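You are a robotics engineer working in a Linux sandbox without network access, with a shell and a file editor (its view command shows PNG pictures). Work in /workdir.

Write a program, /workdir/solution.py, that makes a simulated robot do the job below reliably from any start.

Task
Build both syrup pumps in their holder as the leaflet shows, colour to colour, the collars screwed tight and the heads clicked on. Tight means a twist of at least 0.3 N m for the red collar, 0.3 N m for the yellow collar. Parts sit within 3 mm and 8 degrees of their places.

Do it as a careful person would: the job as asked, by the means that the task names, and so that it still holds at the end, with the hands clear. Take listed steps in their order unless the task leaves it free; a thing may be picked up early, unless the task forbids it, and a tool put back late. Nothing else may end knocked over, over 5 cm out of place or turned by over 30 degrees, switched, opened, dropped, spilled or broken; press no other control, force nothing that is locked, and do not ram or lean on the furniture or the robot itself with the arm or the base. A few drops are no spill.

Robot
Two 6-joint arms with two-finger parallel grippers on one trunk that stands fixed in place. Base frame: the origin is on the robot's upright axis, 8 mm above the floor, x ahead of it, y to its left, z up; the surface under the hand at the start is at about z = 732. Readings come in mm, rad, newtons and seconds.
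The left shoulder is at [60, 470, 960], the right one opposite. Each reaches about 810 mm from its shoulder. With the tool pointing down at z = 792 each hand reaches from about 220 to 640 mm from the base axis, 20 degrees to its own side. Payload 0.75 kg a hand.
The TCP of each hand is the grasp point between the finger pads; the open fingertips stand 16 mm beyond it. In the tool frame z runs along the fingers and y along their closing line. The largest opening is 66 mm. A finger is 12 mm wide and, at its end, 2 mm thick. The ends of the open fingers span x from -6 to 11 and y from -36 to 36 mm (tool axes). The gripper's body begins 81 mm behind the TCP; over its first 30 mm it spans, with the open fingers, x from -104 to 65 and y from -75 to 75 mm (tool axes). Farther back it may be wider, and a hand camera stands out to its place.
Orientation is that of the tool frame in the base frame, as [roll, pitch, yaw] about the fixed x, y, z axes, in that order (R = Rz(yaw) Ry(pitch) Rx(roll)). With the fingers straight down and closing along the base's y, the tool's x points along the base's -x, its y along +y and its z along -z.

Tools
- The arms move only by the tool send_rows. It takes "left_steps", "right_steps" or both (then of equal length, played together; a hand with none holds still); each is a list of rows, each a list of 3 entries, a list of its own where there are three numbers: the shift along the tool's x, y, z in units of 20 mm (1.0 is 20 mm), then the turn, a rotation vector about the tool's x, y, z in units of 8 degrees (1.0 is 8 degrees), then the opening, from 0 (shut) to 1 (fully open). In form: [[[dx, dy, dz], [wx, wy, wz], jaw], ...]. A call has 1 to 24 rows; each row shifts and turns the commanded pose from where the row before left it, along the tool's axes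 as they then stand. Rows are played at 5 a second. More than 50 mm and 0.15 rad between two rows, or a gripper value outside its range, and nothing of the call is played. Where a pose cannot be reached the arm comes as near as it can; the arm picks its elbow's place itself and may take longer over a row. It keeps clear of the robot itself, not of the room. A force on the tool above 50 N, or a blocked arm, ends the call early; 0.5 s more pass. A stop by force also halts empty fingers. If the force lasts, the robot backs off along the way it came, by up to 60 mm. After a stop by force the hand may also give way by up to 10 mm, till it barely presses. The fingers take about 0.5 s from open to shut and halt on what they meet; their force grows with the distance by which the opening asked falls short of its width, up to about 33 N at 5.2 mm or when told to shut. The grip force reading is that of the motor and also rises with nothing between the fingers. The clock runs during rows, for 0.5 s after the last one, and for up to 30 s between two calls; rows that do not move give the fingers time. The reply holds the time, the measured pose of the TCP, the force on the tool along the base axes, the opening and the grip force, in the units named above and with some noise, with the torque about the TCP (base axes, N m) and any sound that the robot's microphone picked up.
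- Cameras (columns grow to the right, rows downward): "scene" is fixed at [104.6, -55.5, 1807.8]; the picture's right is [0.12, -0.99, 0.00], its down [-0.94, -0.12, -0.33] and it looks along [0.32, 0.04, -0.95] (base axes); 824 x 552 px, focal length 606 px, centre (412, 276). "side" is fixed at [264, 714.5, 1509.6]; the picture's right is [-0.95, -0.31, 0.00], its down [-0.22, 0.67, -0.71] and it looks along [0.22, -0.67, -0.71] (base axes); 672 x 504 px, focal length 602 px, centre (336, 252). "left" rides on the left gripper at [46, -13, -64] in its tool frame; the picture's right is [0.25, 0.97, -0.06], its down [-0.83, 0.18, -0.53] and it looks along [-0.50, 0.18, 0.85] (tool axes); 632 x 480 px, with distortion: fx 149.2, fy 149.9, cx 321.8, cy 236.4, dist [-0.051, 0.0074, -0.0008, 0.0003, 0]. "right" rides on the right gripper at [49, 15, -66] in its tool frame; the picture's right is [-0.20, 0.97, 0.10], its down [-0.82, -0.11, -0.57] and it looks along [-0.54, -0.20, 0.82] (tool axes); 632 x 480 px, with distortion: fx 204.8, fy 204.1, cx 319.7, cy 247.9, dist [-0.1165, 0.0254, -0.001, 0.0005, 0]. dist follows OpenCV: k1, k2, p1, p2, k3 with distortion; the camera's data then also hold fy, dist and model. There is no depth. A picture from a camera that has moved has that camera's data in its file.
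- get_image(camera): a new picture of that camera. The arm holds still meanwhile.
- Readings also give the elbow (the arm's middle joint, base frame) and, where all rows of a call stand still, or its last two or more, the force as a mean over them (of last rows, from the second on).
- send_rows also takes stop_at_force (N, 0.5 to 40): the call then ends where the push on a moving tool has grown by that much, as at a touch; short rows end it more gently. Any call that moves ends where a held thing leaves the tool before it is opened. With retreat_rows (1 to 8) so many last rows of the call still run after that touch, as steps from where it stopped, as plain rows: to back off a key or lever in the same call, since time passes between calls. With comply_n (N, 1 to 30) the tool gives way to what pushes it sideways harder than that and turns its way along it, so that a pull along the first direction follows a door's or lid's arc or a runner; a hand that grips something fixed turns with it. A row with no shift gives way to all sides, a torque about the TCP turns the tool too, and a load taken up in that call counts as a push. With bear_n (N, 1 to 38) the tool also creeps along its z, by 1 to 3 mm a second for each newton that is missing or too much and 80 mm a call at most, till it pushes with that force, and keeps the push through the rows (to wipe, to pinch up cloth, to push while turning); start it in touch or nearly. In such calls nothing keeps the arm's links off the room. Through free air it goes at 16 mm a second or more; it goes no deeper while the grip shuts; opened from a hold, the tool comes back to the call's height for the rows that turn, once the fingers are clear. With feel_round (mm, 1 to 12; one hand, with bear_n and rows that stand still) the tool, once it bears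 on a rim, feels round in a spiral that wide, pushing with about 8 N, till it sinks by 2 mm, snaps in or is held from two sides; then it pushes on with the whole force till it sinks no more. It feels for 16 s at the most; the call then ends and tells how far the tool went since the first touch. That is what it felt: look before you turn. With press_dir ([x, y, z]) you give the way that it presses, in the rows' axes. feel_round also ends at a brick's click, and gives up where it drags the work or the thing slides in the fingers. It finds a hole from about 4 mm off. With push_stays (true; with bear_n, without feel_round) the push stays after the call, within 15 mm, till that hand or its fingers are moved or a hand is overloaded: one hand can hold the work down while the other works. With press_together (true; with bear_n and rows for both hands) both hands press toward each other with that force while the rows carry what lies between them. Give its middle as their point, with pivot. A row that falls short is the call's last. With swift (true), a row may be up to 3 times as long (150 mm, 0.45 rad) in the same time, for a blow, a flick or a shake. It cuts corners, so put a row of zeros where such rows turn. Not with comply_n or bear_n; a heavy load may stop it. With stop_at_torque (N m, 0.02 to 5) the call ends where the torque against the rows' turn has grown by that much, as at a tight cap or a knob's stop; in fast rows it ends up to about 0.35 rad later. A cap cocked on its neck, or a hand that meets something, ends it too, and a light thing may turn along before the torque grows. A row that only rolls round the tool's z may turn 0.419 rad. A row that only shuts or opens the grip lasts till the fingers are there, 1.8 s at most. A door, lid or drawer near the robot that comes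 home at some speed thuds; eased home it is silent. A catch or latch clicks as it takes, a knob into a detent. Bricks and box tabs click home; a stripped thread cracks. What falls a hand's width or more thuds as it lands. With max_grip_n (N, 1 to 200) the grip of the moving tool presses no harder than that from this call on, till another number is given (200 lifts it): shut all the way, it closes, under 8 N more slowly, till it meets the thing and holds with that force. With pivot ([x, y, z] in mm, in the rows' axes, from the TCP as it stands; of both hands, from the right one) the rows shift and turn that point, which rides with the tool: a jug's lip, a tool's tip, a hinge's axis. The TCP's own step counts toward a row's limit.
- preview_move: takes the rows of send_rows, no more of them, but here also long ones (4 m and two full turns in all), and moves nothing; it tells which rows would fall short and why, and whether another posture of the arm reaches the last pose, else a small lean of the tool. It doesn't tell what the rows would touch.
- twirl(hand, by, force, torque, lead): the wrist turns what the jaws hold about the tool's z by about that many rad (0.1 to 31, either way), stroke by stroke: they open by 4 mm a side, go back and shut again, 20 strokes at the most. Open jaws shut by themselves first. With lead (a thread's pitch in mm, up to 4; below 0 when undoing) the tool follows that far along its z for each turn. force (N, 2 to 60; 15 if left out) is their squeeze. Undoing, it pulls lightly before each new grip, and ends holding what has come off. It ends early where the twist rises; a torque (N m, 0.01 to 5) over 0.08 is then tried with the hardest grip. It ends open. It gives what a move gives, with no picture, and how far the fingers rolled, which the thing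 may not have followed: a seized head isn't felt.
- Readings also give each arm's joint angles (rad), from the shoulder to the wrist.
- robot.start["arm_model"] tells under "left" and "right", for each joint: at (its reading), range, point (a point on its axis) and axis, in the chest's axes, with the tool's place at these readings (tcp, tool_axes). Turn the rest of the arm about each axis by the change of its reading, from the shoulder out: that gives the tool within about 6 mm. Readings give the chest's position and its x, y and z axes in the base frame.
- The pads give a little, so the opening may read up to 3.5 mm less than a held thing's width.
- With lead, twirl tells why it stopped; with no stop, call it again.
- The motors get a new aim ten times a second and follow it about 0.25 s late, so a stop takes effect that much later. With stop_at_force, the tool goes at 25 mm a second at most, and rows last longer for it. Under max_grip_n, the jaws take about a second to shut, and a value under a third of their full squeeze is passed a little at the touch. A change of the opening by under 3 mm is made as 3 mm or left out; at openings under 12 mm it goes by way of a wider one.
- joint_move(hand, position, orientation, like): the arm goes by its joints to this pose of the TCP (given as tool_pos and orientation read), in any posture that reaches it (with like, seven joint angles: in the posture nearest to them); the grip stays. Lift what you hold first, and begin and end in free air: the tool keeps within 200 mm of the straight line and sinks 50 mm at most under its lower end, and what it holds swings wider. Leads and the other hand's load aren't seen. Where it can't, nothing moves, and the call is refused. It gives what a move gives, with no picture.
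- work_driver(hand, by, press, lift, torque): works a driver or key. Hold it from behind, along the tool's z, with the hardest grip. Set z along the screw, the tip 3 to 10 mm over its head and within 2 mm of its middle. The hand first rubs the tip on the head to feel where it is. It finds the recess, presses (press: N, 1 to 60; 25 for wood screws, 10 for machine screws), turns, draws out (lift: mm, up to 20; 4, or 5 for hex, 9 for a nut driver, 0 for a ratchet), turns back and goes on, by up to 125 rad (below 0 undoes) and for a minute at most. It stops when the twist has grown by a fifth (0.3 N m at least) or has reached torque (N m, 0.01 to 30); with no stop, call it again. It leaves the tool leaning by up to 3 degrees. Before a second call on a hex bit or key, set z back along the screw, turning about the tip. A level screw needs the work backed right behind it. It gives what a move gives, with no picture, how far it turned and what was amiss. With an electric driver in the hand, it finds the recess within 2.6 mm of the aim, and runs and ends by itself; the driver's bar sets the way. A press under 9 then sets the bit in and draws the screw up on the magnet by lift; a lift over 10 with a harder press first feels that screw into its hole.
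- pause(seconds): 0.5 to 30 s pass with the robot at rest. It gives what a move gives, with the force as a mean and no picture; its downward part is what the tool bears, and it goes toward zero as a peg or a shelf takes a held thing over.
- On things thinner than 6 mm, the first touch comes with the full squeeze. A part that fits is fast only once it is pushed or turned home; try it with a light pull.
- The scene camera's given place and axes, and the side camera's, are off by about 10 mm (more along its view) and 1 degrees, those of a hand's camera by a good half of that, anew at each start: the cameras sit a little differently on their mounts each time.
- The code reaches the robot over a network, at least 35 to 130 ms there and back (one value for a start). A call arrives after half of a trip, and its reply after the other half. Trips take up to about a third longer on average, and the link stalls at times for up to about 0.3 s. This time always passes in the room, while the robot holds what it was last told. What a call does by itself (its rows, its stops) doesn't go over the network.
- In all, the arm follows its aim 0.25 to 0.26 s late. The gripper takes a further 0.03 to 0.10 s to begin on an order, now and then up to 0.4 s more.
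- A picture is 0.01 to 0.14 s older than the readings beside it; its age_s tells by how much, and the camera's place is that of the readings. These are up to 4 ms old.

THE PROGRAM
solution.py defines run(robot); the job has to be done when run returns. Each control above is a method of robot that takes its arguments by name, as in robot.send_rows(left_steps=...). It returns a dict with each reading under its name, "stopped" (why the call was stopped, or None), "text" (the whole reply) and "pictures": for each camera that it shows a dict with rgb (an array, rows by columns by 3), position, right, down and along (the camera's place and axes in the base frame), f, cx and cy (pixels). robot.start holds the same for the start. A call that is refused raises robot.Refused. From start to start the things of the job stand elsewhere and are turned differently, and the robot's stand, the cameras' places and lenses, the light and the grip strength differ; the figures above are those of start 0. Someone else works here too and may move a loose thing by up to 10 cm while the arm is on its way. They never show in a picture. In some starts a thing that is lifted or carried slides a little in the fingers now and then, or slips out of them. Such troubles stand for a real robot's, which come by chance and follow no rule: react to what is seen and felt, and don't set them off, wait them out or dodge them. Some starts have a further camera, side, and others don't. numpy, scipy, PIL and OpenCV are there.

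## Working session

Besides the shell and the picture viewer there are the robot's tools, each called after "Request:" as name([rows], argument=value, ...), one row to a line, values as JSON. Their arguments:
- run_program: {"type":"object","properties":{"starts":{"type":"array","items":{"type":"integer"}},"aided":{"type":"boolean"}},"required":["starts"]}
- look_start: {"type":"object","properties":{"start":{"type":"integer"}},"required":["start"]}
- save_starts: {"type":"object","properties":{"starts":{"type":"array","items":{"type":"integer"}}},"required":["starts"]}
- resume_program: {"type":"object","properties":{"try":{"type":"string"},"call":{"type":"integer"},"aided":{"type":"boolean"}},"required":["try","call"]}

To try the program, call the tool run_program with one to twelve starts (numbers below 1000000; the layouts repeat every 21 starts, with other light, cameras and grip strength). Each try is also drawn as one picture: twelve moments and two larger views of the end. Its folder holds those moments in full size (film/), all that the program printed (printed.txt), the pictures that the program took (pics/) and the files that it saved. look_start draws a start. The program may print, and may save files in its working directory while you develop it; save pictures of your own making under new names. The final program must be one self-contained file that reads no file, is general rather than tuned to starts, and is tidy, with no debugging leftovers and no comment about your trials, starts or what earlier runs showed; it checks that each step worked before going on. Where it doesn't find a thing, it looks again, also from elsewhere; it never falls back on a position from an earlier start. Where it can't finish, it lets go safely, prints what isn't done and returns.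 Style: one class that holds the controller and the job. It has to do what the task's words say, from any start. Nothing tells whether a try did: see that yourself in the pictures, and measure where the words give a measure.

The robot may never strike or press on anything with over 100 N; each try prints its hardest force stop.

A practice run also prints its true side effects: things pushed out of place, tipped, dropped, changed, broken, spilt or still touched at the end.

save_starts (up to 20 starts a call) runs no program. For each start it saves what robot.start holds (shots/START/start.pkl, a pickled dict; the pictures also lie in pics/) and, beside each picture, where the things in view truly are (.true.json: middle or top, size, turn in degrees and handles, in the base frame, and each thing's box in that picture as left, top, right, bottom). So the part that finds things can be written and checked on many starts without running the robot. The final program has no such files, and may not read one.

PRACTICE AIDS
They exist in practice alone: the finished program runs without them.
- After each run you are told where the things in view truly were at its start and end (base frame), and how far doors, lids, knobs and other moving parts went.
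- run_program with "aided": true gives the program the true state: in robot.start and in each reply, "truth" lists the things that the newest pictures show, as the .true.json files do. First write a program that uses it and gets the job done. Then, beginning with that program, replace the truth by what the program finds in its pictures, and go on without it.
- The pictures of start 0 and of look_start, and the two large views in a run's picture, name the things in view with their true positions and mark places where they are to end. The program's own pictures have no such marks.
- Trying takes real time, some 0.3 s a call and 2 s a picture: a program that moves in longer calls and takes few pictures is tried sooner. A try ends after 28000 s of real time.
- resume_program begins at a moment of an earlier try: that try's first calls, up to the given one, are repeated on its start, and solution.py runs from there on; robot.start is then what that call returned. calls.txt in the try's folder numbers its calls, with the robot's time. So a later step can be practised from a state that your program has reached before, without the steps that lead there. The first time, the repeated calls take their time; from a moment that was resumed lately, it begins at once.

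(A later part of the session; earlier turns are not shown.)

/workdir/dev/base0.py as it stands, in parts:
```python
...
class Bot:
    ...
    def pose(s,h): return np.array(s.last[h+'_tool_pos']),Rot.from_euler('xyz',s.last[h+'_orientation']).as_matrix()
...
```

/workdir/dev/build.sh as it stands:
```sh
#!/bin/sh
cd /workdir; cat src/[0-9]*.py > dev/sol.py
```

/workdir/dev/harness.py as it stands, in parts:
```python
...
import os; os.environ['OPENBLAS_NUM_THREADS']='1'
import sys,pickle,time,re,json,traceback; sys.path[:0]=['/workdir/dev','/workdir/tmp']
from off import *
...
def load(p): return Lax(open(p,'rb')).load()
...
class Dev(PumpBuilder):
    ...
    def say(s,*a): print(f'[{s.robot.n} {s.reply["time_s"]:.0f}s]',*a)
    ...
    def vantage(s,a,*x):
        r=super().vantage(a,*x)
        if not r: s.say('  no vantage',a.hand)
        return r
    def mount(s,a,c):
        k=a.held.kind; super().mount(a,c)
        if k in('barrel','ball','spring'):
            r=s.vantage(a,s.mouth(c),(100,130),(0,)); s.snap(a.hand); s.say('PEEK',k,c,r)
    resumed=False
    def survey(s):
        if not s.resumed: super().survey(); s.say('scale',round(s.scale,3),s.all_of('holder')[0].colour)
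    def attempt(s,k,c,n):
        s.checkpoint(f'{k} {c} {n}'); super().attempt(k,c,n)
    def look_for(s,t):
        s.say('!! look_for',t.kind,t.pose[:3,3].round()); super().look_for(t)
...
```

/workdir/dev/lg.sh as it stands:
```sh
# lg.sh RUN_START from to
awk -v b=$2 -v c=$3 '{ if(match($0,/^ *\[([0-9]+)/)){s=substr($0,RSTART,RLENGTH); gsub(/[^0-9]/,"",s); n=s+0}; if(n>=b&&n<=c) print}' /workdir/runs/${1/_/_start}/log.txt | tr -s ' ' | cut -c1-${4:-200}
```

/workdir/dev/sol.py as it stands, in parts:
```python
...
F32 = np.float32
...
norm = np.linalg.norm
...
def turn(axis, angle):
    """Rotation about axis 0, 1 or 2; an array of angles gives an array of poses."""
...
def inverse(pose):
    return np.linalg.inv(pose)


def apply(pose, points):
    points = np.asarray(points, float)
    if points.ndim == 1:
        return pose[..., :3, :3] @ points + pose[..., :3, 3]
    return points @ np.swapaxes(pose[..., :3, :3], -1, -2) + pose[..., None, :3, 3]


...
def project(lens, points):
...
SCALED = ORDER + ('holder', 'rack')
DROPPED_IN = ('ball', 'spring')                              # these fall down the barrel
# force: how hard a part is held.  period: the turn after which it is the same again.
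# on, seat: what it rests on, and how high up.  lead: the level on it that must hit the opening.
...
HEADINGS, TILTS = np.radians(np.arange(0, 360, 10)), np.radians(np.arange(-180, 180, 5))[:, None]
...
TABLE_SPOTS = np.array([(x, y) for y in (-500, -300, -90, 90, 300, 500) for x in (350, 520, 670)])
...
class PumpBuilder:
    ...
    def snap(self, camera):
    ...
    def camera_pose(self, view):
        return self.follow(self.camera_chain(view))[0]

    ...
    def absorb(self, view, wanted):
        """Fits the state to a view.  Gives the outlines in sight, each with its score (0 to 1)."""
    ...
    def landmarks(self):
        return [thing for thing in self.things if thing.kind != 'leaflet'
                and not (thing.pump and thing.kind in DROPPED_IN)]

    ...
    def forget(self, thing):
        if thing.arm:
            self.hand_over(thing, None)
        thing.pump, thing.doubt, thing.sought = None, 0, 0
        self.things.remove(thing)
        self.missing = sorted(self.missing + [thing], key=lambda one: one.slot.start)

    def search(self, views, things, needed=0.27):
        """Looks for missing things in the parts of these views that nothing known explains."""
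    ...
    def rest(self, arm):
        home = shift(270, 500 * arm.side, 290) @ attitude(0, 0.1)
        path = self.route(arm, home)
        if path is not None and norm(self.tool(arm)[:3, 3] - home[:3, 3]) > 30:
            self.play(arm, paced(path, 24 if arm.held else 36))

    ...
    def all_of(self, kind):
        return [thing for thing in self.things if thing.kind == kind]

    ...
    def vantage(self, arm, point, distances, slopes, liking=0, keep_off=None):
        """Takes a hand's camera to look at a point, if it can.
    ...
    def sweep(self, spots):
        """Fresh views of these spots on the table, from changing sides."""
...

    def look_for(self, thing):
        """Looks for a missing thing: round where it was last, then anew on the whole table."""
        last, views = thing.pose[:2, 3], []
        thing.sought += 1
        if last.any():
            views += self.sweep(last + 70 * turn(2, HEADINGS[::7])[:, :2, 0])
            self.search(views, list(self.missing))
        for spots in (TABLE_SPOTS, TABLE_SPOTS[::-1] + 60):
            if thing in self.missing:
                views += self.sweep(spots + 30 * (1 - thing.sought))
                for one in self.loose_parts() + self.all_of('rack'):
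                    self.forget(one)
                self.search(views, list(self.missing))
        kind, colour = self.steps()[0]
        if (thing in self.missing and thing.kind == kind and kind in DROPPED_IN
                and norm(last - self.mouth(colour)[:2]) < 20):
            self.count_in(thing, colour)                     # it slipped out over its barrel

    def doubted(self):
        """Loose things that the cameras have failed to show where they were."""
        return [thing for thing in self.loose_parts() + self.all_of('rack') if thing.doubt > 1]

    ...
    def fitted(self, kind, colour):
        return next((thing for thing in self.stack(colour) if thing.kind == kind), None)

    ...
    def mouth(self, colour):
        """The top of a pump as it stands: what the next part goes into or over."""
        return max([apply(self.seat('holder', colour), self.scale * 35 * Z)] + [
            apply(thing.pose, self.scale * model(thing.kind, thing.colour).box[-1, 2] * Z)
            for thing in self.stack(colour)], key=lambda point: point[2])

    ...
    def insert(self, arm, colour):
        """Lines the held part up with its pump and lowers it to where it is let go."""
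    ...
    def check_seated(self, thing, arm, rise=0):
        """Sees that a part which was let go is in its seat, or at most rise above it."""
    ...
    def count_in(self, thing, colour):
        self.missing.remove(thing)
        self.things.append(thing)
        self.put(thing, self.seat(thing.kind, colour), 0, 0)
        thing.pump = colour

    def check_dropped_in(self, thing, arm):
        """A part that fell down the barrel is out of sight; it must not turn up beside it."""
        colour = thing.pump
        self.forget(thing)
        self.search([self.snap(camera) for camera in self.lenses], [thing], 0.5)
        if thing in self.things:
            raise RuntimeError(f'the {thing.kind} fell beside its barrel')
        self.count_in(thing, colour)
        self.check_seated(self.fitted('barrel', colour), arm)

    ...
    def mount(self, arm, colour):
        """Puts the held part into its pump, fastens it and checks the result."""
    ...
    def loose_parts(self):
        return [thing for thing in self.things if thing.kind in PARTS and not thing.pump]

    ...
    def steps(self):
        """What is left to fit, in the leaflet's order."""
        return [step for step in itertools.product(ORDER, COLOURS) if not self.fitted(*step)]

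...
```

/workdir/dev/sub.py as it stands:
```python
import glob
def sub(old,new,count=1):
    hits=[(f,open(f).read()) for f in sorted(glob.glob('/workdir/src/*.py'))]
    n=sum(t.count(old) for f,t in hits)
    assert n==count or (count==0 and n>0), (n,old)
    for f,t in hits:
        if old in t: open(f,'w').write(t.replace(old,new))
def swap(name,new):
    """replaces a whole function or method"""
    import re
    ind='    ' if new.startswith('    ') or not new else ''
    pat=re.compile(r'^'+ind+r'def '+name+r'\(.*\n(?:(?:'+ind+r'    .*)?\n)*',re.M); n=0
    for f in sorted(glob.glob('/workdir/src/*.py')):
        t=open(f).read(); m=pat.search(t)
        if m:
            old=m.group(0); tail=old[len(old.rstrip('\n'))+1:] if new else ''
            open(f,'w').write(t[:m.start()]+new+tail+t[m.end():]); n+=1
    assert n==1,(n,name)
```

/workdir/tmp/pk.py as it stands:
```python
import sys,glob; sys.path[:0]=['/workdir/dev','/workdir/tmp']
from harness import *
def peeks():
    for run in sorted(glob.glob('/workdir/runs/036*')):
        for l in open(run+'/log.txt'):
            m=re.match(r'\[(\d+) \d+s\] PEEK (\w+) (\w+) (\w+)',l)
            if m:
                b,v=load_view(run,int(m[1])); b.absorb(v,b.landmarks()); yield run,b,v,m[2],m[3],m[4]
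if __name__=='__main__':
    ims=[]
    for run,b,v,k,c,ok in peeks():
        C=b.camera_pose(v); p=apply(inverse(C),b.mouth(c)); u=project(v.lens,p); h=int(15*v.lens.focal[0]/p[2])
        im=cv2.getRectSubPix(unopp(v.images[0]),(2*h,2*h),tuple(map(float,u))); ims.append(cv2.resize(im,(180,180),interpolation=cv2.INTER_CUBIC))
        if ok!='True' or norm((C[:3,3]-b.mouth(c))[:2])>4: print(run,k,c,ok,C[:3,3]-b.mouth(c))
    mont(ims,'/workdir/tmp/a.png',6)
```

View /workdir/tmp/a.png

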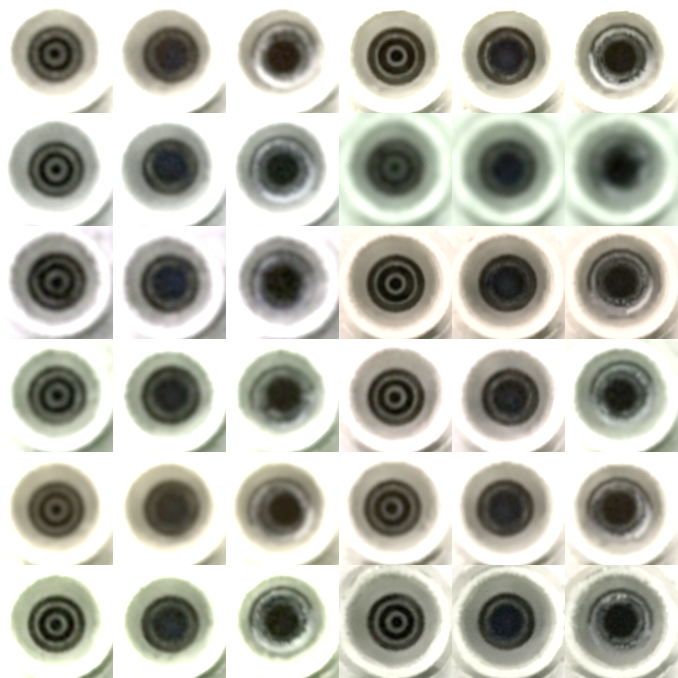

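```bash
cd /workdir/tmp; export OPENBLAS_NUM_THREADS=1; cat > pk4.py <<'EOF'
from pk import *
out=pickle.load(open('/workdir/tmp/pk.pkl','rb'))
g=np.dstack(np.mgrid[-14:14.01:0.25,-14:14.01:0.25]); r=norm(g,axis=2)
R=np.arange(0,10,0.5)
P={k:np.array([[b[...,0][abs(r-x)<0.26].mean() for x in R] for run,kk,c,(a,b),cam,f in out if kk==k]) for k in('barrel','ball','spring')}
res=[]
for a in range(0,7):
  for b in range(a+1,8):
    for c in range(b,16):
      for d in range(c+1,18):
        s={k:np.log(p[:,a:b].mean(1)/p[:,c:d].mean(1)) for k,p in P.items()}
        d1=(s['barrel'].mean()-s['ball'].mean())/(s['barrel'].std()+s['ball'].std()); d2=(s['ball'].mean()-s['spring'].mean())/(s['spring'].std()+s['ball'].std())
        res.append((d1,d2,R[a],R[b-1],R[c],R[d-1],[(round(float(np.exp(x.min())),2),round(float(np.exp(x.max())),2)) for x in s.values()]))
for key in (lambda x:min(x[:2]),lambda x:x[0],lambda x:x[1]):
    for x in sorted(res,key=key)[::-1][:4]: print(np.round(x[:6],2),x[6])
    print()
EOF
python pk4.py; cd ..; cat src/50_motion*
```

```text
[2.52 2.58 1.5  2.5  3.5  6.  ] [(0.92, 1.57), (0.42, 0.69), (0.15, 0.31)]
[2.51 2.68 1.5  3.   3.5  6.  ] [(0.84, 1.37), (0.43, 0.69), (0.18, 0.32)]
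[2.49 2.61 1.5  2.5  4.   6.  ] [(0.83, 1.4), (0.39, 0.66), (0.14, 0.28)]
[2.47 2.51 1.5  2.   3.5  6.  ] [(0.95, 1.57), (0.42, 0.7), (0.14, 0.32)]

[2.76 2.19 1.5  2.   4.   5.  ] [(1.0, 1.48), (0.43, 0.72), (0.17, 0.33)]
[2.75 1.55 1.5  2.5  7.5  8.  ] [(0.27, 0.4), (0.12, 0.22), (0.07, 0.14)]
[2.74 2.12 1.5  2.   3.5  5.  ] [(1.15, 1.76), (0.48, 0.76), (0.19, 0.39)]
[2.73 2.17 1.5  2.5  3.5  5.  ] [(1.11, 1.76), (0.47, 0.75), (0.21, 0.38)]

[1.84 3.24 2.   3.   6.   6.  ] [(0.61, 1.65), (0.34, 0.55), (0.11, 0.22)]
[1.81 3.22 1.5  3.   6.   6.  ] [(0.62, 1.54), (0.34, 0.55), (0.1, 0.22)]
[1.76 3.2  2.   3.   6.   6.5 ] [(0.55, 1.59), (0.31, 0.5), (0.1, 0.2)]
[1.78 3.2  2.5  3.   6.   6.  ] [(0.54, 1.32), (0.35, 0.55), (0.12, 0.23)]

    # ------------------------------------------------------------ moving

    def shoulder(self, arm):
        return self.stand.pose @ shift(SHOULDERS[arm.hand]) @ arm.errors[0].pose

    def postures(self, arm, tools):
        """Rough joint angles for an array of tool poses, and which of them are in easy reach."""
        joints = solve_joints(inverse(self.shoulder(arm)) @ tools)
        joints[..., 1:] -= [error.pose[(axis + 2) % 3, (axis + 1) % 3]
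                            for error, (_, axis) in zip(arm.errors, JOINTS)][1:]
        return joints, ((joints > JOINT_LOW) & (joints < JOINT_HIGH)).all(-1)

    def joints_for(self, arm, tool):
        """The joint readings at which the tool truly has this pose."""
        joints = goal = self.postures(arm, tool)[0]
        for _ in range(4):
            joints = joints + wrap(goal - self.postures(arm, self.tool(arm, joints))[0])
        return joints

    def take_command(self, arm):
        """Rows count from the last command; this makes it a known one without moving the arm."""
        arm.aim, arm.way, arm.trim = arm.joints, np.zeros(6), np.zeros(6)
        arm.command = link_poses(arm.aim + joint_lag(arm.aim, arm.way))[-1]
        self.take_readings(self.robot.joint_move(
            hand=arm.hand, position=(arm.command[:3, 3] + SHOULDERS[arm.hand]).tolist(),
            orientation=Rotation.from_matrix(arm.command[:3, :3]).as_euler('xyz').tolist()))

    def play(self, arm, path, **options):
        """Sends the arm through joint readings, making up for its lag."""
        rows = []
        for joints in path:
            change = joints - arm.aim
            arm.aim, arm.way = joints, np.where(abs(change) > 2e-4, np.sign(change), arm.way)
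            goal = link_poses(joints + joint_lag(joints, arm.way) + arm.trim)[-1]
            for command in stations(arm.command, goal, 48):
                step, arm.command = untwist(inverse(arm.command) @ command), command
                rows.append([(step[:3] / 20).tolist(), (step[3:] / np.radians(8)).tolist(),
                             float(arm.opening / 66)])
        for start in range(0, len(rows), 24):
            self.take_readings(self.robot.send_rows(
                **{f'{arm.hand}_steps': rows[start:start + 24]}, **options))
            stopped = self.reply['stopped']
            if stopped:
                self.knocks += 'held thing' not in stopped
                self.take_command(arm)
                raise RuntimeError(stopped)

    def set_jaws(self, arm, opening, **options):
        arm.opening = np.clip(opening, 0, 66)
        self.play(arm, [arm.aim], **options)

    def line(self, arm, start, end, step):
        return [self.joints_for(arm, pose) for pose in stations(start, end, step)]

    def glide(self, arm, tool, step=5):
        """A straight move that eases to its end."""
        path = [arm.aim] + self.line(arm, self.tool(arm, arm.aim), tool, 8)
        self.play(arm, paced(path, step))

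    def correct(self, arm, point, gains):
        """Trims the command by shares of how far a point of the tool is off its aim."""
        error = apply(self.tool(arm, arm.aim), point) - apply(self.tool(arm), point)
        step = np.linalg.solve(jacobian(arm.joints, point),
                               np.r_[np.clip(error, -6, 6) * gains, 0, 0, 0])
        if abs(step[0]) > 6e-4:
            arm.way[0] = np.sign(step[0])
        arm.trim = arm.trim + step

    def sink(self, arm, tool, point=PAD):
        """Goes on down to a pose, making up for the error that the way down has left so far."""
        self.correct(arm, point, (0.8, 0.8, 0.9))
        return self.glide(arm, tool, 7)

    def settle(self, arm, tool, point=PAD, tolerance=(0.7, 0.7, 1.4)):
        """Jogs single joints until a point of the tool is where it should be.

        The joints that aren't needed are left slack, so that friction keeps them still.
        """
        weights = np.r_[1 / np.array(tolerance), 35, 35, 35]
        trims = np.tile(arm.trim, (3, 1))                    # for each way that a joint can go
        for jogs in range(24):
            error = weights * np.r_[apply(tool, point) - apply(self.tool(arm), point), 0, 0, 0]
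            if norm(error) < 1.15 + 0.06 * jogs or arm.force[2] > 12:
                break
            rates = weights[:, None] * jacobian(arm.joints, point)
            steps = np.linalg.pinv(rates * JOINT_SETS[:, None]) @ error * JOINT_SETS
            step = steps[np.argmin(norm(steps @ rates.T - error, axis=1) ** 2
                                   + JOINT_SETS @ JOG_COSTS)]
            trims[arm.way.astype(int), range(6)] += 0.6 * (arm.aim - arm.joints)
            arm.aim, arm.way = arm.joints + 0.8 * step, np.sign(step)
            arm.trim = trims[arm.way.astype(int), range(6)]
            self.play(arm, [arm.aim])

    def travel(self, arm, tool, opening=66):
        """Moves through free air to a pose, over the things and clear of the other arm."""
        path = self.route(arm, tool)
        for yielding in (self.other(arm), arm, self.other(arm)):
            if path is None:
                self.rest(yielding)
                path = self.route(arm, tool)
        if path is None:
            self.mishaps.append(tool)
            raise RuntimeError(f'the {arm.hand} arm finds no free way')
        if not arm.held:
            arm.opening = min(opening, 66)
        arm.trim = arm.trim * 0.3
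        self.play(arm, paced(path, 24 if arm.held else 36))

    def other(self, arm):
        return self.arms['left' if arm.hand == 'right' else 'right']

    def rest(self, arm):
        home = shift(270, 500 * arm.side, 290) @ attitude(0, 0.1)
        path = self.route(arm, home)
        if path is not None and norm(self.tool(arm)[:3, 3] - home[:3, 3]) > 30:
            self.play(arm, paced(path, 24 if arm.held else 36))

    # ------------------------------------------------------------ planning

    def relief(self, ignore=(), planned=()):
        """A height map of what stands on the table, widened by each of the margins."""
        clouds = [PLATFORM] + [
            apply(thing.pose, self.size_of(thing) * solid.points)
            for thing in (*self.things, *planned) if thing.arm is None and thing not in ignore
            for solid in model(thing.kind, thing.colour).solids]
        for holder, side in itertools.product(self.all_of('holder'), (1, -1)):
            wall = side * max(740, 710 - side * holder.pose[1, 3])   # past the table and the robot
            clouds.append(apply(holder.pose, corners((-900, wall, 0), (900, 2 * wall, 900))))
        heights = np.zeros(MAP_SIZE[::-1], np.int16)
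        for cloud in sorted(clouds, key=lambda points: points[:, 2].max()):
            fill(heights, (cloud[:, :2] - MAP_CORNER) / MAP_CELL, round(cloud[:, 2].max()))
        layers = [heights]
        for growth in np.diff(MARGINS) // MAP_CELL:
            disc = cv2.getStructuringElement(cv2.MORPH_ELLIPSE, (2 * growth + 1,) * 2)
            layers.append(cv2.dilate(layers[-1], disc))
        return np.dstack(layers)

    def all_of(self, kind):
        return [thing for thing in self.things if thing.kind == kind]

    def clouds(self, arm, tools, width, loaded=False):
        """Points of the fingers (with their load) and of the rest of the arm at tool poses."""
        pieces = [apply(pose, skin(kind, side))
                  for kind, side, pose in self.hand_pieces(arm, width)]
        load = [apply(arm.held.pose, self.scale * skin(arm.held.kind, arm.held.colour))
                ] if loaded and arm.held else []
        forearms = self.shoulder(arm) @ link_poses(self.postures(arm, tools)[0])[2]
        return (apply(tools, np.vstack(pieces[:2] + load)),
                np.concatenate([apply(tools, np.vstack(pieces[2:])),
                                apply(forearms, skin('forearm'))], -2))

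    def clearance(self, arm, tools, width, relief, loaded=False):
        """The sideways room around the arm at tool poses; negative where it collides."""
        fingers, body = self.clouds(arm, tools, width, loaded)
        return np.minimum(room_around(relief, fingers + Z), room_around(relief, body - 4 * Z) - 2)

    def gap_to_other(self, arm, tools, others=None):
        other = self.other(arm)
        theirs = self.clouds(other, self.tool(other) if others is None else others, 66, True)
        mine = self.clouds(arm, tools, 66, True)
        tree = cKDTree(np.concatenate(theirs, -2).reshape(-1, 3))
        return tree.query(np.concatenate(mine, -2), distance_upper_bound=80)[0].min(-1)

    def route(self, arm, goal):
        """Joint readings along the lowest way to a pose that leaves room, or None."""
        start, relief = self.tool(arm, arm.aim), self.relief()
        ends, width = np.array([start, goal]), arm.width if arm.held else 66
        least_gap = min(45, self.gap_to_other(arm, start) - 3)
        end_room = np.minimum(self.clearance(arm, ends, width, relief, True), 16)
        best_room, best = -1, None
        for level in (0, 130, 180, 230, 280, 340):
            rises = np.maximum(level - ends[:, 2, 3], 0)
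            tops = [self.raised(arm, pose, rise) for pose, rise in zip(ends, rises)]
            first, last = (self.joints_for(arm, pose) for pose in tops)
            across = np.linspace(first, last, int(abs(last - first).max() / 0.04) + 2)
            up, down = self.line(arm, start, tops[0], 20), self.line(arm, tops[1], goal, 20)
            path = np.array([arm.aim, *up, *across, *down])
            tools = np.array([self.tool(arm, joints) for joints in path])
            if (abs(np.diff(path, axis=0)).max() > 0.5
                    or self.gap_to_other(arm, tools).min() < least_gap):
                continue
            to_ends = norm(tools[:, None, :3, 3] - ends[:, :3, 3], axis=2)
            tools[:, 2, 3] -= np.minimum(to_ends.min(1) / 3, 20)
            wanted = np.minimum((end_room + to_ends / 4).min(1) - 7, 20)
            spare = (self.clearance(arm, tools, width, relief, True) - wanted).min()
            if spare >= 0:
                return path
            if spare + 12 > best_room:
                best_room, best = spare + 12, path
        return best

    def raised(self, arm, tool, rise):
        """The pose lifted, and drawn toward the shoulder as far as the reach asks for."""
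        inward = (self.shoulder(arm)[:3, 3] - tool[:3, 3]) * (1, 1, 0)
        options = np.array([shift(rise * (Z + pull * inward / norm(inward))) @ tool
                            for pull in (0, 0.15, 0.3, 0.5, 0.8)])
        return options[np.argmax(self.postures(arm, options)[0][:, 2] > JOINT_LOW[2])]

    def merits(self, arm, tools, width, relief, rise, allowed=True):
        """How good each tool pose is to work at, coming down by rise; -inf where it won't do."""
        joints, usable = self.postures(arm, tools)
        above, usable_above = self.postures(arm, shift(rise * Z) @ tools)
        usable &= usable_above & (tools[..., 2, 2] < -0.1) & allowed
        room = np.full(usable.shape, -1.0)
        room[usable] = self.clearance(arm, tools[usable], width, relief)
        elbow, wrist = np.moveaxis(np.minimum(joints, above)[..., [2, 4]], -1, 0)
        merit = (-12 / np.maximum(room + 1, 1) - 100 * np.maximum(joints[..., 1] - 1.08, 0) ** 2
                 - 8 * np.maximum(1 - elbow, 0) ** 2 - 8 * np.maximum(0.65 - wrist, 0) ** 2
                 - 0.3 * joints[..., 3] ** 2 - 0.1 * joints[..., 5] ** 2
                 - 3 * (1 + tools[..., 2, 2]))
        for mishap in self.mishaps:
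            merit -= 3 * np.exp(-np.square((tools - mishap) / (0.7, 0.7, 0.7, 60)).sum((-2, -1)))
        return np.where(room >= 0, merit, -np.inf)
```

```bash
cd /workdir; export OPENBLAS_NUM_THREADS=1; grep -n "is_inside\|DIMMED" src/* | head; cp -r src tmp/src_036; cat > tmp/ed.py <<'EOF'
import sys; sys.path.insert(0,'/workdir/dev')
from sub import sub, swap
swap('check_dropped_in','''    def is_inside(self, kind, colour, *arms):
        """Looks down a barrel, with one hand after another, for a part that was dropped in."""
        circles = np.multiply.outer(np.arange(1.5, 6.1, 0.5), turn(2, HEADINGS)[:, :3, 0]) + 79 * Z
        for arm in arms:
            if self.vantage(arm, self.mouth(colour), (100, 130), (0,)):
                view = self.snap(arm.hand)
                self.absorb(view, self.landmarks())
                spots = project(view.lens, apply(
                    inverse(self.camera_pose(view)) @ self.fitted('barrel', colour).pose,
                    self.scale * circles))
                light = cv2.remap(view.images[0][..., 0], F32(spots), None, cv2.INTER_CUBIC)
                if light[:3].mean() < DROPPED_IN[kind] * light[4:].mean():
                    return True
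        return False

    def check_dropped_in(self, thing, arm):
        colour = thing.pump
        self.forget(thing)
        self.check_seated(self.fitted('barrel', colour), arm)
        if not self.is_inside(thing.kind, colour, arm):
            raise RuntimeError(f'the {thing.kind} is not to be seen in its barrel')
        self.count_in(thing, colour)
''')
sub('''DROPPED_IN = ('ball', 'spring')                              # these fall down the barrel
''','''# These fall down the barrel, and leave the middle of its bore at most this bright against the rest.
DROPPED_IN = {'ball': 0.82, 'spring': 0.38}
''')
swap('look_for','''    def look_for(self, thing):
        """Looks for a missing thing: where it was last, round there, then on the whole table."""
        (kind, colour), last, views = self.steps()[0], thing.pose[:2, 3], []
        thing.sought += 1
        over_barrel = (thing.kind == kind and kind in DROPPED_IN
                       and norm(last - self.mouth(colour)[:2]) < 20)
        if over_barrel and self.is_inside(kind, colour, *self.arms.values()):
            self.count_in(thing, colour)
        elif last.any():
            views += self.sweep(last + 70 * turn(2, HEADINGS[::7])[:, :2, 0])
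            self.search(views, list(self.missing))
        for spots in (TABLE_SPOTS, TABLE_SPOTS[::-1] + 60):
            if thing in self.missing:
                views += self.sweep(spots + 30 * (1 - thing.sought))
                for one in self.loose_parts() + self.all_of('rack'):
                    self.forget(one)
                self.search(views, list(self.missing))
        if over_barrel and thing in self.missing:
            print(f'The {kind} was let go over the {colour} barrel and lies nowhere else.')
            self.count_in(thing, colour)
''')
s=open('/workdir/dev/harness.py').read()
a=s.index("    def mount(s,a,c):"); b=s.index("    resumed=False")
s=s[:a]+'''    def is_inside(s,k,c,*arms):
        r=super().is_inside(k,c,*arms); s.say('PEEK' if r else '!! PEEK',k,c,r); return r
'''+s[b:]
open('/workdir/dev/harness.py','w').write(s)
EOF
python tmp/ed.py && sh dev/build.sh; grep -n "DROPPED_IN" dev/sol.py; cat solution.py
```

```text
635:DROPPED_IN = {'ball': 0.82, 'spring': 0.38}
1051:                and not (thing.pump and thing.kind in DROPPED_IN)]
1134:                if kind == thing.kind and kind not in ('bottle', *DROPPED_IN)
1577:        over_barrel = (thing.kind == kind and kind in DROPPED_IN
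1647:        slides = () if arm.held.kind in DROPPED_IN else SLIDES
1853:        near = 4 if thing.kind in DROPPED_IN else 1          # the fingers must stay off the rim
1939:                if light[:3].mean() < DROPPED_IN[kind] * light[4:].mean():
2054:        if thing.kind in DROPPED_IN:
import sys
sys.path.insert(0,'/workdir/dev')
from harness import main
def run(robot):
    main(robot)
```

Request:
run_program(starts=[67,68,69,70,71,72], aided=true)

```text
start 67: the program ran to its end; ended at 1135 s after 763 calls; force stops 0; side effects: none; picture: runs/037_start67/film.png
truly, at the start (base frame, mm): strawberry bottle middle [310.0, 298.0, 779.0], turned 16.0 degrees; pump barrel middle [390.0, 170.0, 781.0], turned -108.0 degrees; valve ball middle [457.0, 285.0, 758.0], turned -83.0 degrees; pump spring middle [575.0, 332.0, 748.0], turned 48.0 degrees; pump plunger middle [438.0, 307.0, 769.0], turned 14.0 degrees; mango bottle middle [353.0, -298.0, 779.0], turned -103.0 degrees; pump barrel middle [679.0, -257.0, 781.0], turned 79.0 degrees; valve ball middle [515.0, -136.0, 758.0], turned -74.0 degrees; pump spring middle [657.0, -158.0, 748.0], turned -37.0 degrees; pump plunger middle [557.0, 102.0, 759.0], turned -114.0 degrees; red collar middle [414.0, -99.0, 747.0], turned 7.0 degrees; red pump head middle [318.0, 18.0, 745.0], turned -179.0 degrees; yellow collar middle [620.0, -105.0, 747.0], turned -94.0 degrees; yellow pump head middle [327.0, 430.0, 745.0], turned 33.0 degrees; drying rack middle [447.0, 365.0, 750.0], turned -83.0 degrees; leaflet middle [765.0, 200.0, 873.0], turned -80.0 degrees
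truly, at the end (base frame, mm): strawberry bottle middle [477.0, 136.0, 783.0], turned 5.0 degrees; pump barrel middle [477.0, 137.0, 792.0], turned -117.0 degrees; pump spring middle [477.0, 137.0, 808.0], turned 26.0 degrees; pump plunger middle [477.0, 136.0, 847.0], turned -14.0 degrees; mango bottle middle [487.0, 41.0, 783.0], turned 5.0 degrees; pump barrel middle [487.0, 41.0, 792.0], turned 102.0 degrees; pump spring middle [487.0, 41.0, 808.0], turned -75.0 degrees; pump plunger middle [487.0, 41.0, 847.0], turned -54.0 degrees; red collar middle [477.0, 136.0, 830.0], turned 27.0 degrees; red pump head middle [464.0, 135.0, 873.0], turned -84.0 degrees; yellow collar middle [487.0, 41.0, 830.0], turned -88.0 degrees; yellow pump head middle [474.0, 40.0, 873.0], turned -85.0 degrees; drying rack middle [447.0, 366.0, 750.0], turned -83.0 degrees

start 68: the program ran to its end; ended at 1187 s after 795 calls; force stops 0; side effects: none; picture: runs/037_start68/film.png
truly, at the start (base frame, mm): strawberry bottle middle [389.0, 389.0, 782.0], turned 128.0 degrees; pump barrel middle [727.0, 142.0, 784.0], turned 68.0 degrees; valve ball middle [729.0, 255.0, 760.0], turned -83.0 degrees; pump spring middle [565.0, 469.0, 749.0], turned 34.0 degrees; pump plunger middle [607.0, 460.0, 760.0], turned 144.0 degrees; mango bottle middle [524.0, -207.0, 782.0], turned -4.0 degrees; pump barrel middle [651.0, -77.0, 784.0], turned -3.0 degrees; valve ball middle [712.0, -169.0, 760.0], turned -108.0 degrees; pump spring middle [540.0, -422.0, 749.0], turned -109.0 degrees; pump plunger middle [437.0, 95.0, 760.0], turned -142.0 degrees; red collar middle [376.0, -23.0, 748.0], turned 113.0 degrees; red pump head middle [474.0, 216.0, 745.0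], turned 144.0 degrees; yellow collar middle [305.0, -330.0, 748.0], turned 11.0 degrees; yellow pump head middle [451.0, -87.0, 745.0], turned -153.0 degrees; drying rack middle [718.0, 343.0, 751.0], turned -83.0 degrees
truly, at the end (base frame, mm): strawberry bottle middle [564.0, 88.0, 786.0], turned 177.0 degrees; pump barrel middle [564.0, 88.0, 797.0], turned 15.0 degrees; pump spring middle [564.0, 87.0, 814.0], turned 52.0 degrees; pump plunger middle [565.0, 88.0, 857.0], turned 146.0 degrees; mango bottle middle [558.0, -16.0, 786.0], turned 85.0 degrees; pump barrel middle [558.0, -17.0, 797.0], turned 24.0 degrees; pump spring middle [559.0, -17.0, 814.0], turned -156.0 degrees; pump plunger middle [559.0, -16.0, 856.0], turned -150.0 degrees; red collar middle [564.0, 88.0, 838.0], turned 99.0 degrees; red pump head middle [550.0, 89.0, 884.0], turned -94.0 degrees; yellow collar middle [558.0, -16.0, 837.0], turned 94.0 degrees; yellow pump head middle [545.0, -15.0, 884.0], turned -94.0 degrees

start 69: the program ran to its end; ended at 1192 s after 793 calls; force stops 0; side effects: none; picture: runs/037_start69/film.png
truly, at the start (base frame, mm): strawberry bottle middle [374.0, 405.0, 778.0], turned 115.0 degrees; pump barrel middle [563.0, 201.0, 780.0], turned -81.0 degrees; valve ball middle [454.0, 229.0, 757.0], turned -98.0 degrees; pump spring middle [510.0, 184.0, 748.0], turned -106.0 degrees; pump plunger middle [285.0, 71.0, 758.0], turned -78.0 degrees; mango bottle middle [421.0, -404.0, 778.0], turned -47.0 degrees; pump barrel middle [348.0, -125.0, 780.0], turned 107.0 degrees; valve ball middle [613.0, -89.0, 757.0], turned -98.0 degrees; pump spring middle [431.0, -71.0, 742.0], turned -13.0 degrees; pump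 plunger middle [472.0, -274.0, 758.0], turned 142.0 degrees; red collar middle [416.0, -30.0, 747.0], turned -176.0 degrees; red pump head middle [236.0, 118.0, 744.0], turned 123.0 degrees; yellow collar middle [344.0, 27.0, 747.0], turned -54.0 degrees; yellow pump head middle [602.0, 13.0, 744.0], turned 22.0 degrees; drying rack middle [465.0, 308.0, 750.0], turned -98.0 degrees; drying rack middle [601.0, -168.0, 750.0], turned -98.0 degrees
truly, at the end (base frame, mm): strawberry bottle middle [469.0, 82.0, 782.0], turned 94.0 degrees; pump barrel middle [469.0, 82.0, 791.0], turned -96.0 degrees; pump spring middle [469.0, 81.0, 806.0], turned -131.0 degrees; pump plunger middle [469.0, 82.0, 844.0], turned -51.0 degrees; mango bottle middle [476.0, -11.0, 782.0], turned -86.0 degrees; pump barrel middle [476.0, -11.0, 791.0], turned 63.0 degrees; valve ball middle [476.0, -11.0, 783.0], turned -57.0 degrees; pump spring middle [476.0, -12.0, 806.0], turned 161.0 degrees; pump plunger middle [476.0, -11.0, 844.0], turned 139.0 degrees; red collar middle [469.0, 82.0, 827.0], turned 31.0 degrees; red pump head middle [456.0, 81.0, 869.0], turned -85.0 degrees; yellow collar middle [476.0, -11.0, 827.0], turned 149.0 degrees; yellow pump head middle [463.0, -12.0, 869.0], turned -85.0 degrees; drying rack middle [465.0, 307.0, 750.0], turned -98.0 degrees

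start 70: the program ran to its end; ended at 1132 s after 747 calls; force stops 0; side effects: none; picture: runs/037_start70/film.png
truly, at the start (base frame, mm): strawberry bottle middle [324.0, 260.0, 784.0], turned -90.0 degrees; pump barrel middle [663.0, 456.0, 786.0], turned 86.0 degrees; valve ball middle [509.0, 282.0, 764.0], turned -67.0 degrees; pump spring middle [576.0, 131.0, 754.0], turned -10.0 degrees; pump plunger middle [288.0, 502.0, 764.0], turned 24.0 degrees; mango bottle middle [453.0, -130.0, 784.0], turned 47.0 degrees; pump barrel middle [372.0, 86.0, 786.0], turned -161.0 degrees; valve ball middle [571.0, -94.0, 764.0], turned -78.0 degrees; pump spring middle [563.0, -304.0, 754.0], turned -175.0 degrees; pump plunger middle [482.0, 32.0, 768.0], turned 99.0 degrees; red collar middle [361.0, 365.0, 753.0], turned -70.0 degrees; red pump head middle [363.0, 187.0, 750.0], turned 0.0 degrees; yellow collar middle [362.0, -317.0, 753.0], turned -115.0 degrees; yellow pump head middle [329.0, 13.0, 750.0], turned 116.0 degrees; drying rack middle [588.0, -172.0, 756.0], turned -78.0 degrees; drying rack middle [477.0, 356.0, 756.0], turned -67.0 degrees
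truly, at the end (base frame, mm): strawberry bottle middle [484.0, 123.0, 788.0], turned -84.0 degrees; pump barrel middle [494.0, 30.0, 797.0], turned 33.0 degrees; pump spring middle [485.0, 124.0, 812.0], turned 22.0 degrees; pump plunger middle [484.0, 124.0, 851.0], turned 96.0 degrees; mango bottle middle [494.0, 30.0, 788.0], turned 96.0 degrees; pump barrel middle [484.0, 124.0, 797.0], turned -158.0 degrees; valve ball middle [494.0, 30.0, 790.0], turned -130.0 degrees; pump spring middle [494.0, 30.0, 812.0], turned 177.0 degrees; pump plunger middle [494.0, 30.0, 851.0], turned 118.0 degrees; red collar middle [484.0, 123.0, 834.0], turned -9.0 degrees; red pump head middle [471.0, 122.0, 876.0], turned -84.0 degrees; yellow collar middle [494.0, 30.0, 834.0], turned 122.0 degrees; yellow pump head middle [481.0, 29.0, 876.0], turned -85.0 degrees; drying rack middle [476.0, 356.0, 756.0], turned -67.0 degrees

start 71: the program ran to its end; ended at 1403 s after 980 calls; force stops 0; side effects: none; picture: runs/037_start71/film.png
truly, at the start (base frame, mm): strawberry bottle middle [377.0, 185.0, 791.0], turned -7.0 degrees; pump barrel middle [297.0, 293.0, 793.0], turned -108.0 degrees; valve ball middle [563.0, 215.0, 770.0], turned -69.0 degrees; pump spring middle [632.0, 371.0, 760.0], turned -2.0 degrees; pump plunger middle [624.0, 155.0, 770.0], turned 174.0 degrees; mango bottle middle [630.0, -176.0, 801.0], turned 55.0 degrees; pump barrel middle [542.0, -428.0, 793.0], turned 79.0 degrees; pump spring middle [637.0, -14.0, 760.0], turned 143.0 degrees; pump plunger middle [499.0, -232.0, 770.0], turned 2.0 degrees; red collar middle [493.0, 473.0, 759.0], turned 84.0 degrees; red pump head middle [331.0, -363.0, 756.0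], turned 178.0 degrees; yellow collar middle [454.0, -125.0, 759.0], turned -130.0 degrees; yellow pump head middle [771.0, 396.0, 756.0], turned 4.0 degrees; drying rack middle [533.0, 292.0, 762.0], turned -69.0 degrees; drying rack middle [661.0, -164.0, 762.0], turned -45.0 degrees
truly, at the end (base frame, mm): strawberry bottle middle [539.0, 92.0, 795.0], turned 3.0 degrees; pump barrel middle [539.0, 93.0, 805.0], turned -177.0 degrees; pump spring middle [540.0, 94.0, 820.0], turned -31.0 degrees; pump plunger middle [539.0, 92.0, 860.0], turned -176.0 degrees; mango bottle middle [544.0, -5.0, 795.0], turned 92.0 degrees; pump barrel middle [545.0, -5.0, 805.0], turned 160.0 degrees; pump spring middle [545.0, -5.0, 820.0], turned -92.0 degrees; pump plunger middle [545.0, -5.0, 860.0], turned -8.0 degrees; red collar middle [539.0, 92.0, 842.0], turned -152.0 degrees; red pump head middle [526.0, 91.0, 886.0], turned -85.0 degrees; yellow collar middle [544.0, -5.0, 842.0], turned -169.0 degrees; yellow pump head middle [531.0, -6.0, 886.0], turned -87.0 degrees; drying rack middle [533.0, 292.0, 762.0], turned -69.0 degrees

start 72: the program ran to its end; ended at 1143 s after 780 calls; force stops 0; side effects: none; picture: runs/037_start72/film.png
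truly, at the start (base frame, mm): strawberry bottle middle [711.0, 362.0, 787.0], turned -136.0 degrees; pump barrel middle [409.0, 524.0, 789.0], turned 93.0 degrees; valve ball middle [529.0, 283.0, 766.0], turned -94.0 degrees; pump spring middle [651.0, 361.0, 757.0], turned -175.0 degrees; pump plunger middle [512.0, 121.0, 771.0], turned -119.0 degrees; mango bottle middle [299.0, -186.0, 787.0], turned 3.0 degrees; pump barrel middle [465.0, -42.0, 789.0], turned 176.0 degrees; pump spring middle [549.0, -353.0, 757.0], turned 39.0 degrees; pump plunger middle [672.0, -312.0, 767.0], turned -107.0 degrees; red collar middle [400.0, 123.0, 756.0], turned 170.0 degrees; red pump head middle [635.0, 409.0, 753.0], turned 159.0 degrees; yellow collar middle [369.0, 46.0, 756.0], turned 146.0 degrees; yellow pump head middle [342.0, -300.0, 753.0], turned 6.0 degrees; drying rack middle [535.0, 364.0, 759.0], turned -94.0 degrees; drying rack middle [502.0, -201.0, 759.0], turned -116.0 degrees; leaflet middle [716.0, 78.0, 875.0], turned -91.0 degrees
truly, at the end (base frame, mm): strawberry bottle middle [509.0, 136.0, 791.0], turned 180.0 degrees; pump barrel middle [510.0, 135.0, 800.0], turned 45.0 degrees; pump spring middle [510.0, 135.0, 816.0], turned 153.0 degrees; pump plunger middle [509.0, 135.0, 855.0], turned -112.0 degrees; mango bottle middle [511.0, 40.0, 791.0], turned 90.0 degrees; pump barrel middle [511.0, 40.0, 800.0], turned -178.0 degrees; pump spring middle [512.0, 40.0, 816.0], turned 145.0 degrees; pump plunger middle [511.0, 40.0, 855.0], turned -28.0 degrees; red collar middle [509.0, 136.0, 837.0], turned -153.0 degrees; red pump head middle [496.0, 135.0, 880.0], turned -89.0 degrees; yellow collar middle [511.0, 40.0, 837.0],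 turned 170.0 degrees; yellow pump head middle [498.0, 40.0, 880.0], turned -89.0 degrees; drying rack middle [535.0, 363.0, 759.0], turned -94.0 degrees
```

```bash
cd /workdir; python dev/summ.py 037 14
```

```text
===== 037_start67 [759 1119s] END cpu 106 MB 425

===== 037_start68 [792 1174s] END cpu 108 MB 423

===== 037_start69 [790 1180s] END cpu 114 MB 475
   [39 88s] find 0.33 spring at [429.3 -63.2 7.8] ax [-20.4 -69.6] ERR [6.5 5.1 1.2]
-- [277 475s] plunger red 1
   [306 518s] look2 0.00 [0.0, 0.13, 0.21] plunger at [462.7 77.7 85.4] ax [0.2 0.1] ERR [5.2 4.3 0.6] moved 0.0 0.0
===== 037_start70 [744 1120s] END cpu 112 MB 444

===== 037_start71 [977 1391s] END cpu 137 MB 427
   [39 85s] find 0.41 rack at [545.3 299.6 -0.3] ax [-0.1 -0.1] ERR [-12.3 -7.5 2.6]
   [39 85s] find 0.34 rack at [ 674.4 -157.1 -0.1] ax [-0. -0.1] ERR [-13.4 -6.9 2.4]
-- [358 563s] plunger yellow 1
   [388 605s] look2 0.72 [0.51, 0.52, 0.72] plunger at [558.8 5.4 94.9] ax [-1.4 -0.8] ERR [-14.2 -10. -3.7] moved 6.1 1.5
   [388 605s] yellow plunger: the plunger did not go in; trying again
-- [390 610s] plunger yellow 2
   [395 622s] look2 0.87 [..] plunger at [555.1 3.9 126.7] ax [ 1.6 -0.5] ERR [-12.7 -9.7 1.6] moved 5.7 2.0
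   [413 636s] look2 0.86 [0.59, 0.6, 0.86] plunger at [555.9 4.5 96.4] ax [1.2 1.4] ERR [-13.5 -9.1 -5.2] moved 6.7 1.7
   [413 636s] yellow plunger: the plunger did not go in; trying again
-- [415 640s] plunger yellow 3
   [419 651s] look2 0.90 [0.9, 0.9, 0.92] plunger at [359.8 161.6 28.6] ax [-0.5 -1.5] ERR [-12.5 -8.9 0.6] moved 6.3 1.2
   ... 3
-- [917 1307s] head yellow 2
   [917 1307s] !! look_for head [782. 419. -0.]
   [950 1360s] look1 0.28 [0.28, 0.31, 0.35] head at [718.8 352. 26.5] ax [ 0.5 -0.3] yaw 88 ERR [-14.4 -8.4 1.4] tyaw -19.0 moved 0.7 0.3
===== 037_start72 [776 1128s] END cpu 118 MB 448
```

```bash
cd /workdir; bash dev/lg.sh 037_71 358 470 190; echo; bash dev/lg.sh 037_69 295 312 190; grep -c "PEEK" runs/037*/log.txt; grep "!! PEEK" runs/037*/log.txt
```

```text
[358 563s] look2 0.84 [0.84, 0.85] plunger at [551.1 100.5 89.6] ax [-1.4 0.9] ERR [-12.5 -8.9 1.6] moved 1.7 1.4
[358 563s] CHECKPOINT plunger yellow 1
[358 563s] plan plunger yellow -2.5 right tilt 35 g37 None 0.2s
[361 575s] look1 0.82 [0.82] plunger at [ 512.1 -223. -0.1] ax [-0. 0.4] ERR [-13.1 -9.2 1.3] moved 0.2 0.1
[363 577s] look1 0.86 [0.86] plunger at [ 512.2 -223.2 -0.1] ax [-0.1 0.4] ERR [-13.1 -9. 1.3] moved 0.1 0.1
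[365 579s] settle [-0.3 -0.3 -0.8] -> [-0.3 -0.3 -0.8] 0
[366 581s] grip 8.3 23.6
[368 582s] look1 0.90 [0.9] plunger at [ 513.4 -223.4 24.8] ax [-0.6 1.2] ERR [-13.1 -9.1 2.4] moved 1.2 1.5
[373 594s] look2 0.86 [0.86] plunger at [555.7 1.7 126.9] ax [1.1 0.8] ERR [-13.2 -10.1 1.4] moved 1.1 1.0
[377 597s] look2 0.64 [0.64, 0.64, 0.68] plunger at [557.4 4.4 110.5] ax [-0.2 -0.2] ERR [-13.3 -9.3 1.7] moved 0.2 0.1
[383 602s] settle [ 0.9 0.1 -1.2] -> [ 0.7 -0.6 -0.6] 6
[386 605s] lower 16.8/4N 10.0/1N 0.2/2N xy [ 0.1 -0.1]
[388 605s] look2 0.72 [0.51, 0.52, 0.72] plunger at [558.8 5.4 94.9] ax [-1.4 -0.8] ERR [-14.2 -10. -3.7] moved 6.1 1.5
yellow plunger: the plunger did not go in; trying again
[390 610s] CHECKPOINT plunger yellow 2
[395 622s] look2 0.87 [0.87, 0.87, 0.87, 0.87, 0.88, 0.85, 0.86, 0.87, 0.85, 0.86, 0.86] plunger at [555.1 3.9 126.7] ax [ 1.6 -0.5] ERR [-12.7 -9.7 1.6] moved 5.7 2.0
[399 625s] look2 0.64 [0.64, 0.68] plunger at [554.8 6.6 110.8] ax [-0.5 -0.4] ERR [-12.6 -9.4 1.4] moved 0.2 0.2
[408 633s] settle [-0.8 2. -1. ] -> [-0.4 -0. 0.9] 9
[411 636s] lower 13.9/2N 5.2/1N 0.3/0N xy [-0.2 0.7]
[413 636s] look2 0.86 [0.59, 0.6, 0.86] plunger at [555.9 4.5 96.4] ax [1.2 1.4] ERR [-13.5 -9.1 -5.2] moved 6.7 1.7
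yellow plunger: the plunger did not go in; trying again
[415 640s] CHECKPOINT plunger yellow 3
[419 651s] look2 0.90 [0.9, 0.9, 0.92] plunger at [359.8 161.6 28.6] ax [-0.5 -1.5] ERR [-12.5 -8.9 0.6] moved 6.3 1.2
[422 652s] look2 0.84 [0.84] plunger at [360.5 161. 12.5] ax [-0.5 -0.5] ERR [-12.3 -8.8 1.7] moved 0.3 0.4
[426 657s] lower 4.1/3N 4.2/3N 0.7/6N xy [0.9 1.7]
[430 660s] look2 0.85 [0.85] plunger at [361.6 162. 0.1] ax [-0.1 -0.1] ERR [-12.6 -8.9 1.2] moved 0.7 0.2
[430 660s] CHECKPOINT plunger yellow 4
[430 660s] plan plunger yellow -2.7 left tilt 35 g37 None 0.3s
[434 673s] look1 0.78 [0.78] plunger at [361.6 162. -0. ] ax [-0.1 -0.2] ERR [-12.6 -8.9 1.4] moved 0.1 0.1
[436 675s] look1 0.81 [0.81] plunger at [361.8 162.2 -0.1] ax [-0.2 -0.2] ERR [-12.7 -9.1 1.5] moved 0.3 0.1
[443 682s] settle [-1.3 2.2 -2.4] -> [-0.3 -0.9 -0.2] 5
[444 683s] grip 8.6 23.5
[446 685s] look1 0.82 [0.82, 0.82, 0.83] plunger at [363.1 162.7 24.8] ax [ 0.1 -2.3] ERR [-13.2 -9.8 1.6] moved 2.4 2.8
[451 697s] look2 0.82 [0.82] plunger at [553.2 5. 130.9] ax [-0. 0.4] ERR [-13.2 -9.2 1.5] moved 0.6 0.8
[455 701s] look2 0.72 [0.72] plunger at [556.7 5.1 113.9] ax [0.1 0. ] ERR [-12.7 -9.1 1.5] moved 0.1 0.5
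[464 708s] settle [1. 0.9 2.2] -> [-0.2 0.6 -0.7] 9
[468 712s] lower 13.9/2N 3.0/0N 1.1/2N 0.4/3N xy [ 0.9 -0.3]
[470 712s] look2 0.62 [0.62, 0.63, 0.63] plunger at [556.4 4. 89.5] ax [ 0.2 -0. ] ERR [-12.5 -8.9 1.9] moved 0.2 0.2

[297 510s] look2 0.64 [0.64, 0.7] plunger at [462. 77.1 105.8] ax [ 0.4 -0.3] ERR [5.9 5. 1.1] moved 0.6 0.6
[301 514s] settle [-0.9 -0.3 -1.7] -> [-0.5 -0.7 0.7] 4
[304 518s] lower 11.8/2N 1.2/3N -0.1/4N xy [-0.2 -0.2]
[306 518s] look2 0.00 [0.0, 0.13, 0.21] plunger at [462.7 77.7 85.4] ax [0.2 0.1] ERR [5.2 4.3 0.6] moved 0.0 0.0
[310 521s] look2 0.85 [0.85] plunger at [462.2 77.6 85.3] ax [-0.6 0.2] ERR [5.1 5.3 0.6] moved 0.6 0.8
[310 521s] CHECKPOINT plunger yellow 1
[310 521s] plan plunger yellow -1.5 right tilt 20 g37 None 0.2s
runs/037_start67/log.txt:4
runs/037_start68/log.txt:4
runs/037_start69/log.txt:4
runs/037_start70/log.txt:4
runs/037_start71/log.txt:4
runs/037_start72/log.txt:4
```

```bash
cd /workdir; export OPENBLAS_NUM_THREADS=1; cat dev/show.py; grep -n "plunger" src/20_shapes*  -A3 | head -20; python dev/show.py 60 037_71:plunger:412r,412,413r,413,387r,388r 037_69:plunger:305r,305,306r,306
```

```text
import sys; sys.path.insert(0,'/workdir/dev')
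from harness import *
import glob
# show.py half RUN:kind:n1,n2r,n3p ... : crops around the held/nearest thing (r raw, p overlay before absorbing, h hues)
os.system('rm -f /workdir/tmp/a.png'); half=int(sys.argv[1]); ims=[]
for arg in sys.argv[2:]:
  run,kind,ns=arg.split(':'); run=glob.glob('/workdir/runs/'+run.replace('_','*start'))[0]
  for n in ns.split(','):
    mode=n.lstrip('0123456789'); n=int(n.rstrip('rph')); n=min((int(f[:-4]) for f in os.listdir(run+'/v')),key=lambda m:abs(m-n-.1))
    b,v=load_view(run,n); W=b.landmarks()
    if mode=='': R=b.absorb(v,W); print(n,v.camera,' '.join(f'{o.thing.kind[:4]}{o.score:.2f}/{b.likeness(v,o):.2f}/{o.length:.0f}' for o in R if o.thing.kind==kind))
    k=max(1,round(180/half)) if half else 1
    im=cv2.resize(np.clip(v.rgb*(120/np.percentile(v.rgb,70)),0,255).astype(np.uint8),None,fx=k,fy=k,interpolation=cv2.INTER_CUBIC) if mode=='r' else overlay(b,v,b.things+b.fingers(v),k=k)
    if mode=='h': im=cv2.resize(np.uint8([(0,0,255),(255,0,0),(255,255,0),(160,110,50),(0,0,0),(255,255,255),(90,120,140)])[v.hues],None,fx=k,fy=k,interpolation=cv2.INTER_NEAREST)
    if half:
        C=b.camera_pose(v); t=min(b.all_of(kind) or [t for t in b.missing if t.kind==kind],key=lambda t:min(norm(b.pose_of(t)[:3,3]-b.tool(a)[:3,3]) for a in b.arms.values() if a.held or norm(b.tool(a)[:2,3]-(270,500*a.side))>60))
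        u=np.clip(project(v.lens,apply(inverse(C)@b.pose_of(t),model(t.kind,t.colour).middle*b.scale*(1.4 if kind in('barrel','bottle') else 1))),half,v.lens.size-half).astype(int)
        im=im[(u[1]-half)*k:(u[1]+half)*k,(u[0]-half)*k:(u[0]+half)*k]
    ims.append(im)
mont(ims,'/workdir/tmp/a.png',min(len(ims),4 if half else 2))
74:    elif kind == 'plunger':
75-        solids = [tube(8.4, 0, 12.4, 'black'), tube(4.9, 12.4, 42.3, 'black'),
76-                  tube(3.5, 42.3, 52, 'black')]
77-    elif kind == 'collar':
412 left plun0.66/0.88/169
413 right plun0.63/0.95/48 plun0.78/0.95/72
305 right 
306 left plun0.96/0.80/161 plun0.34/0.95/107
```

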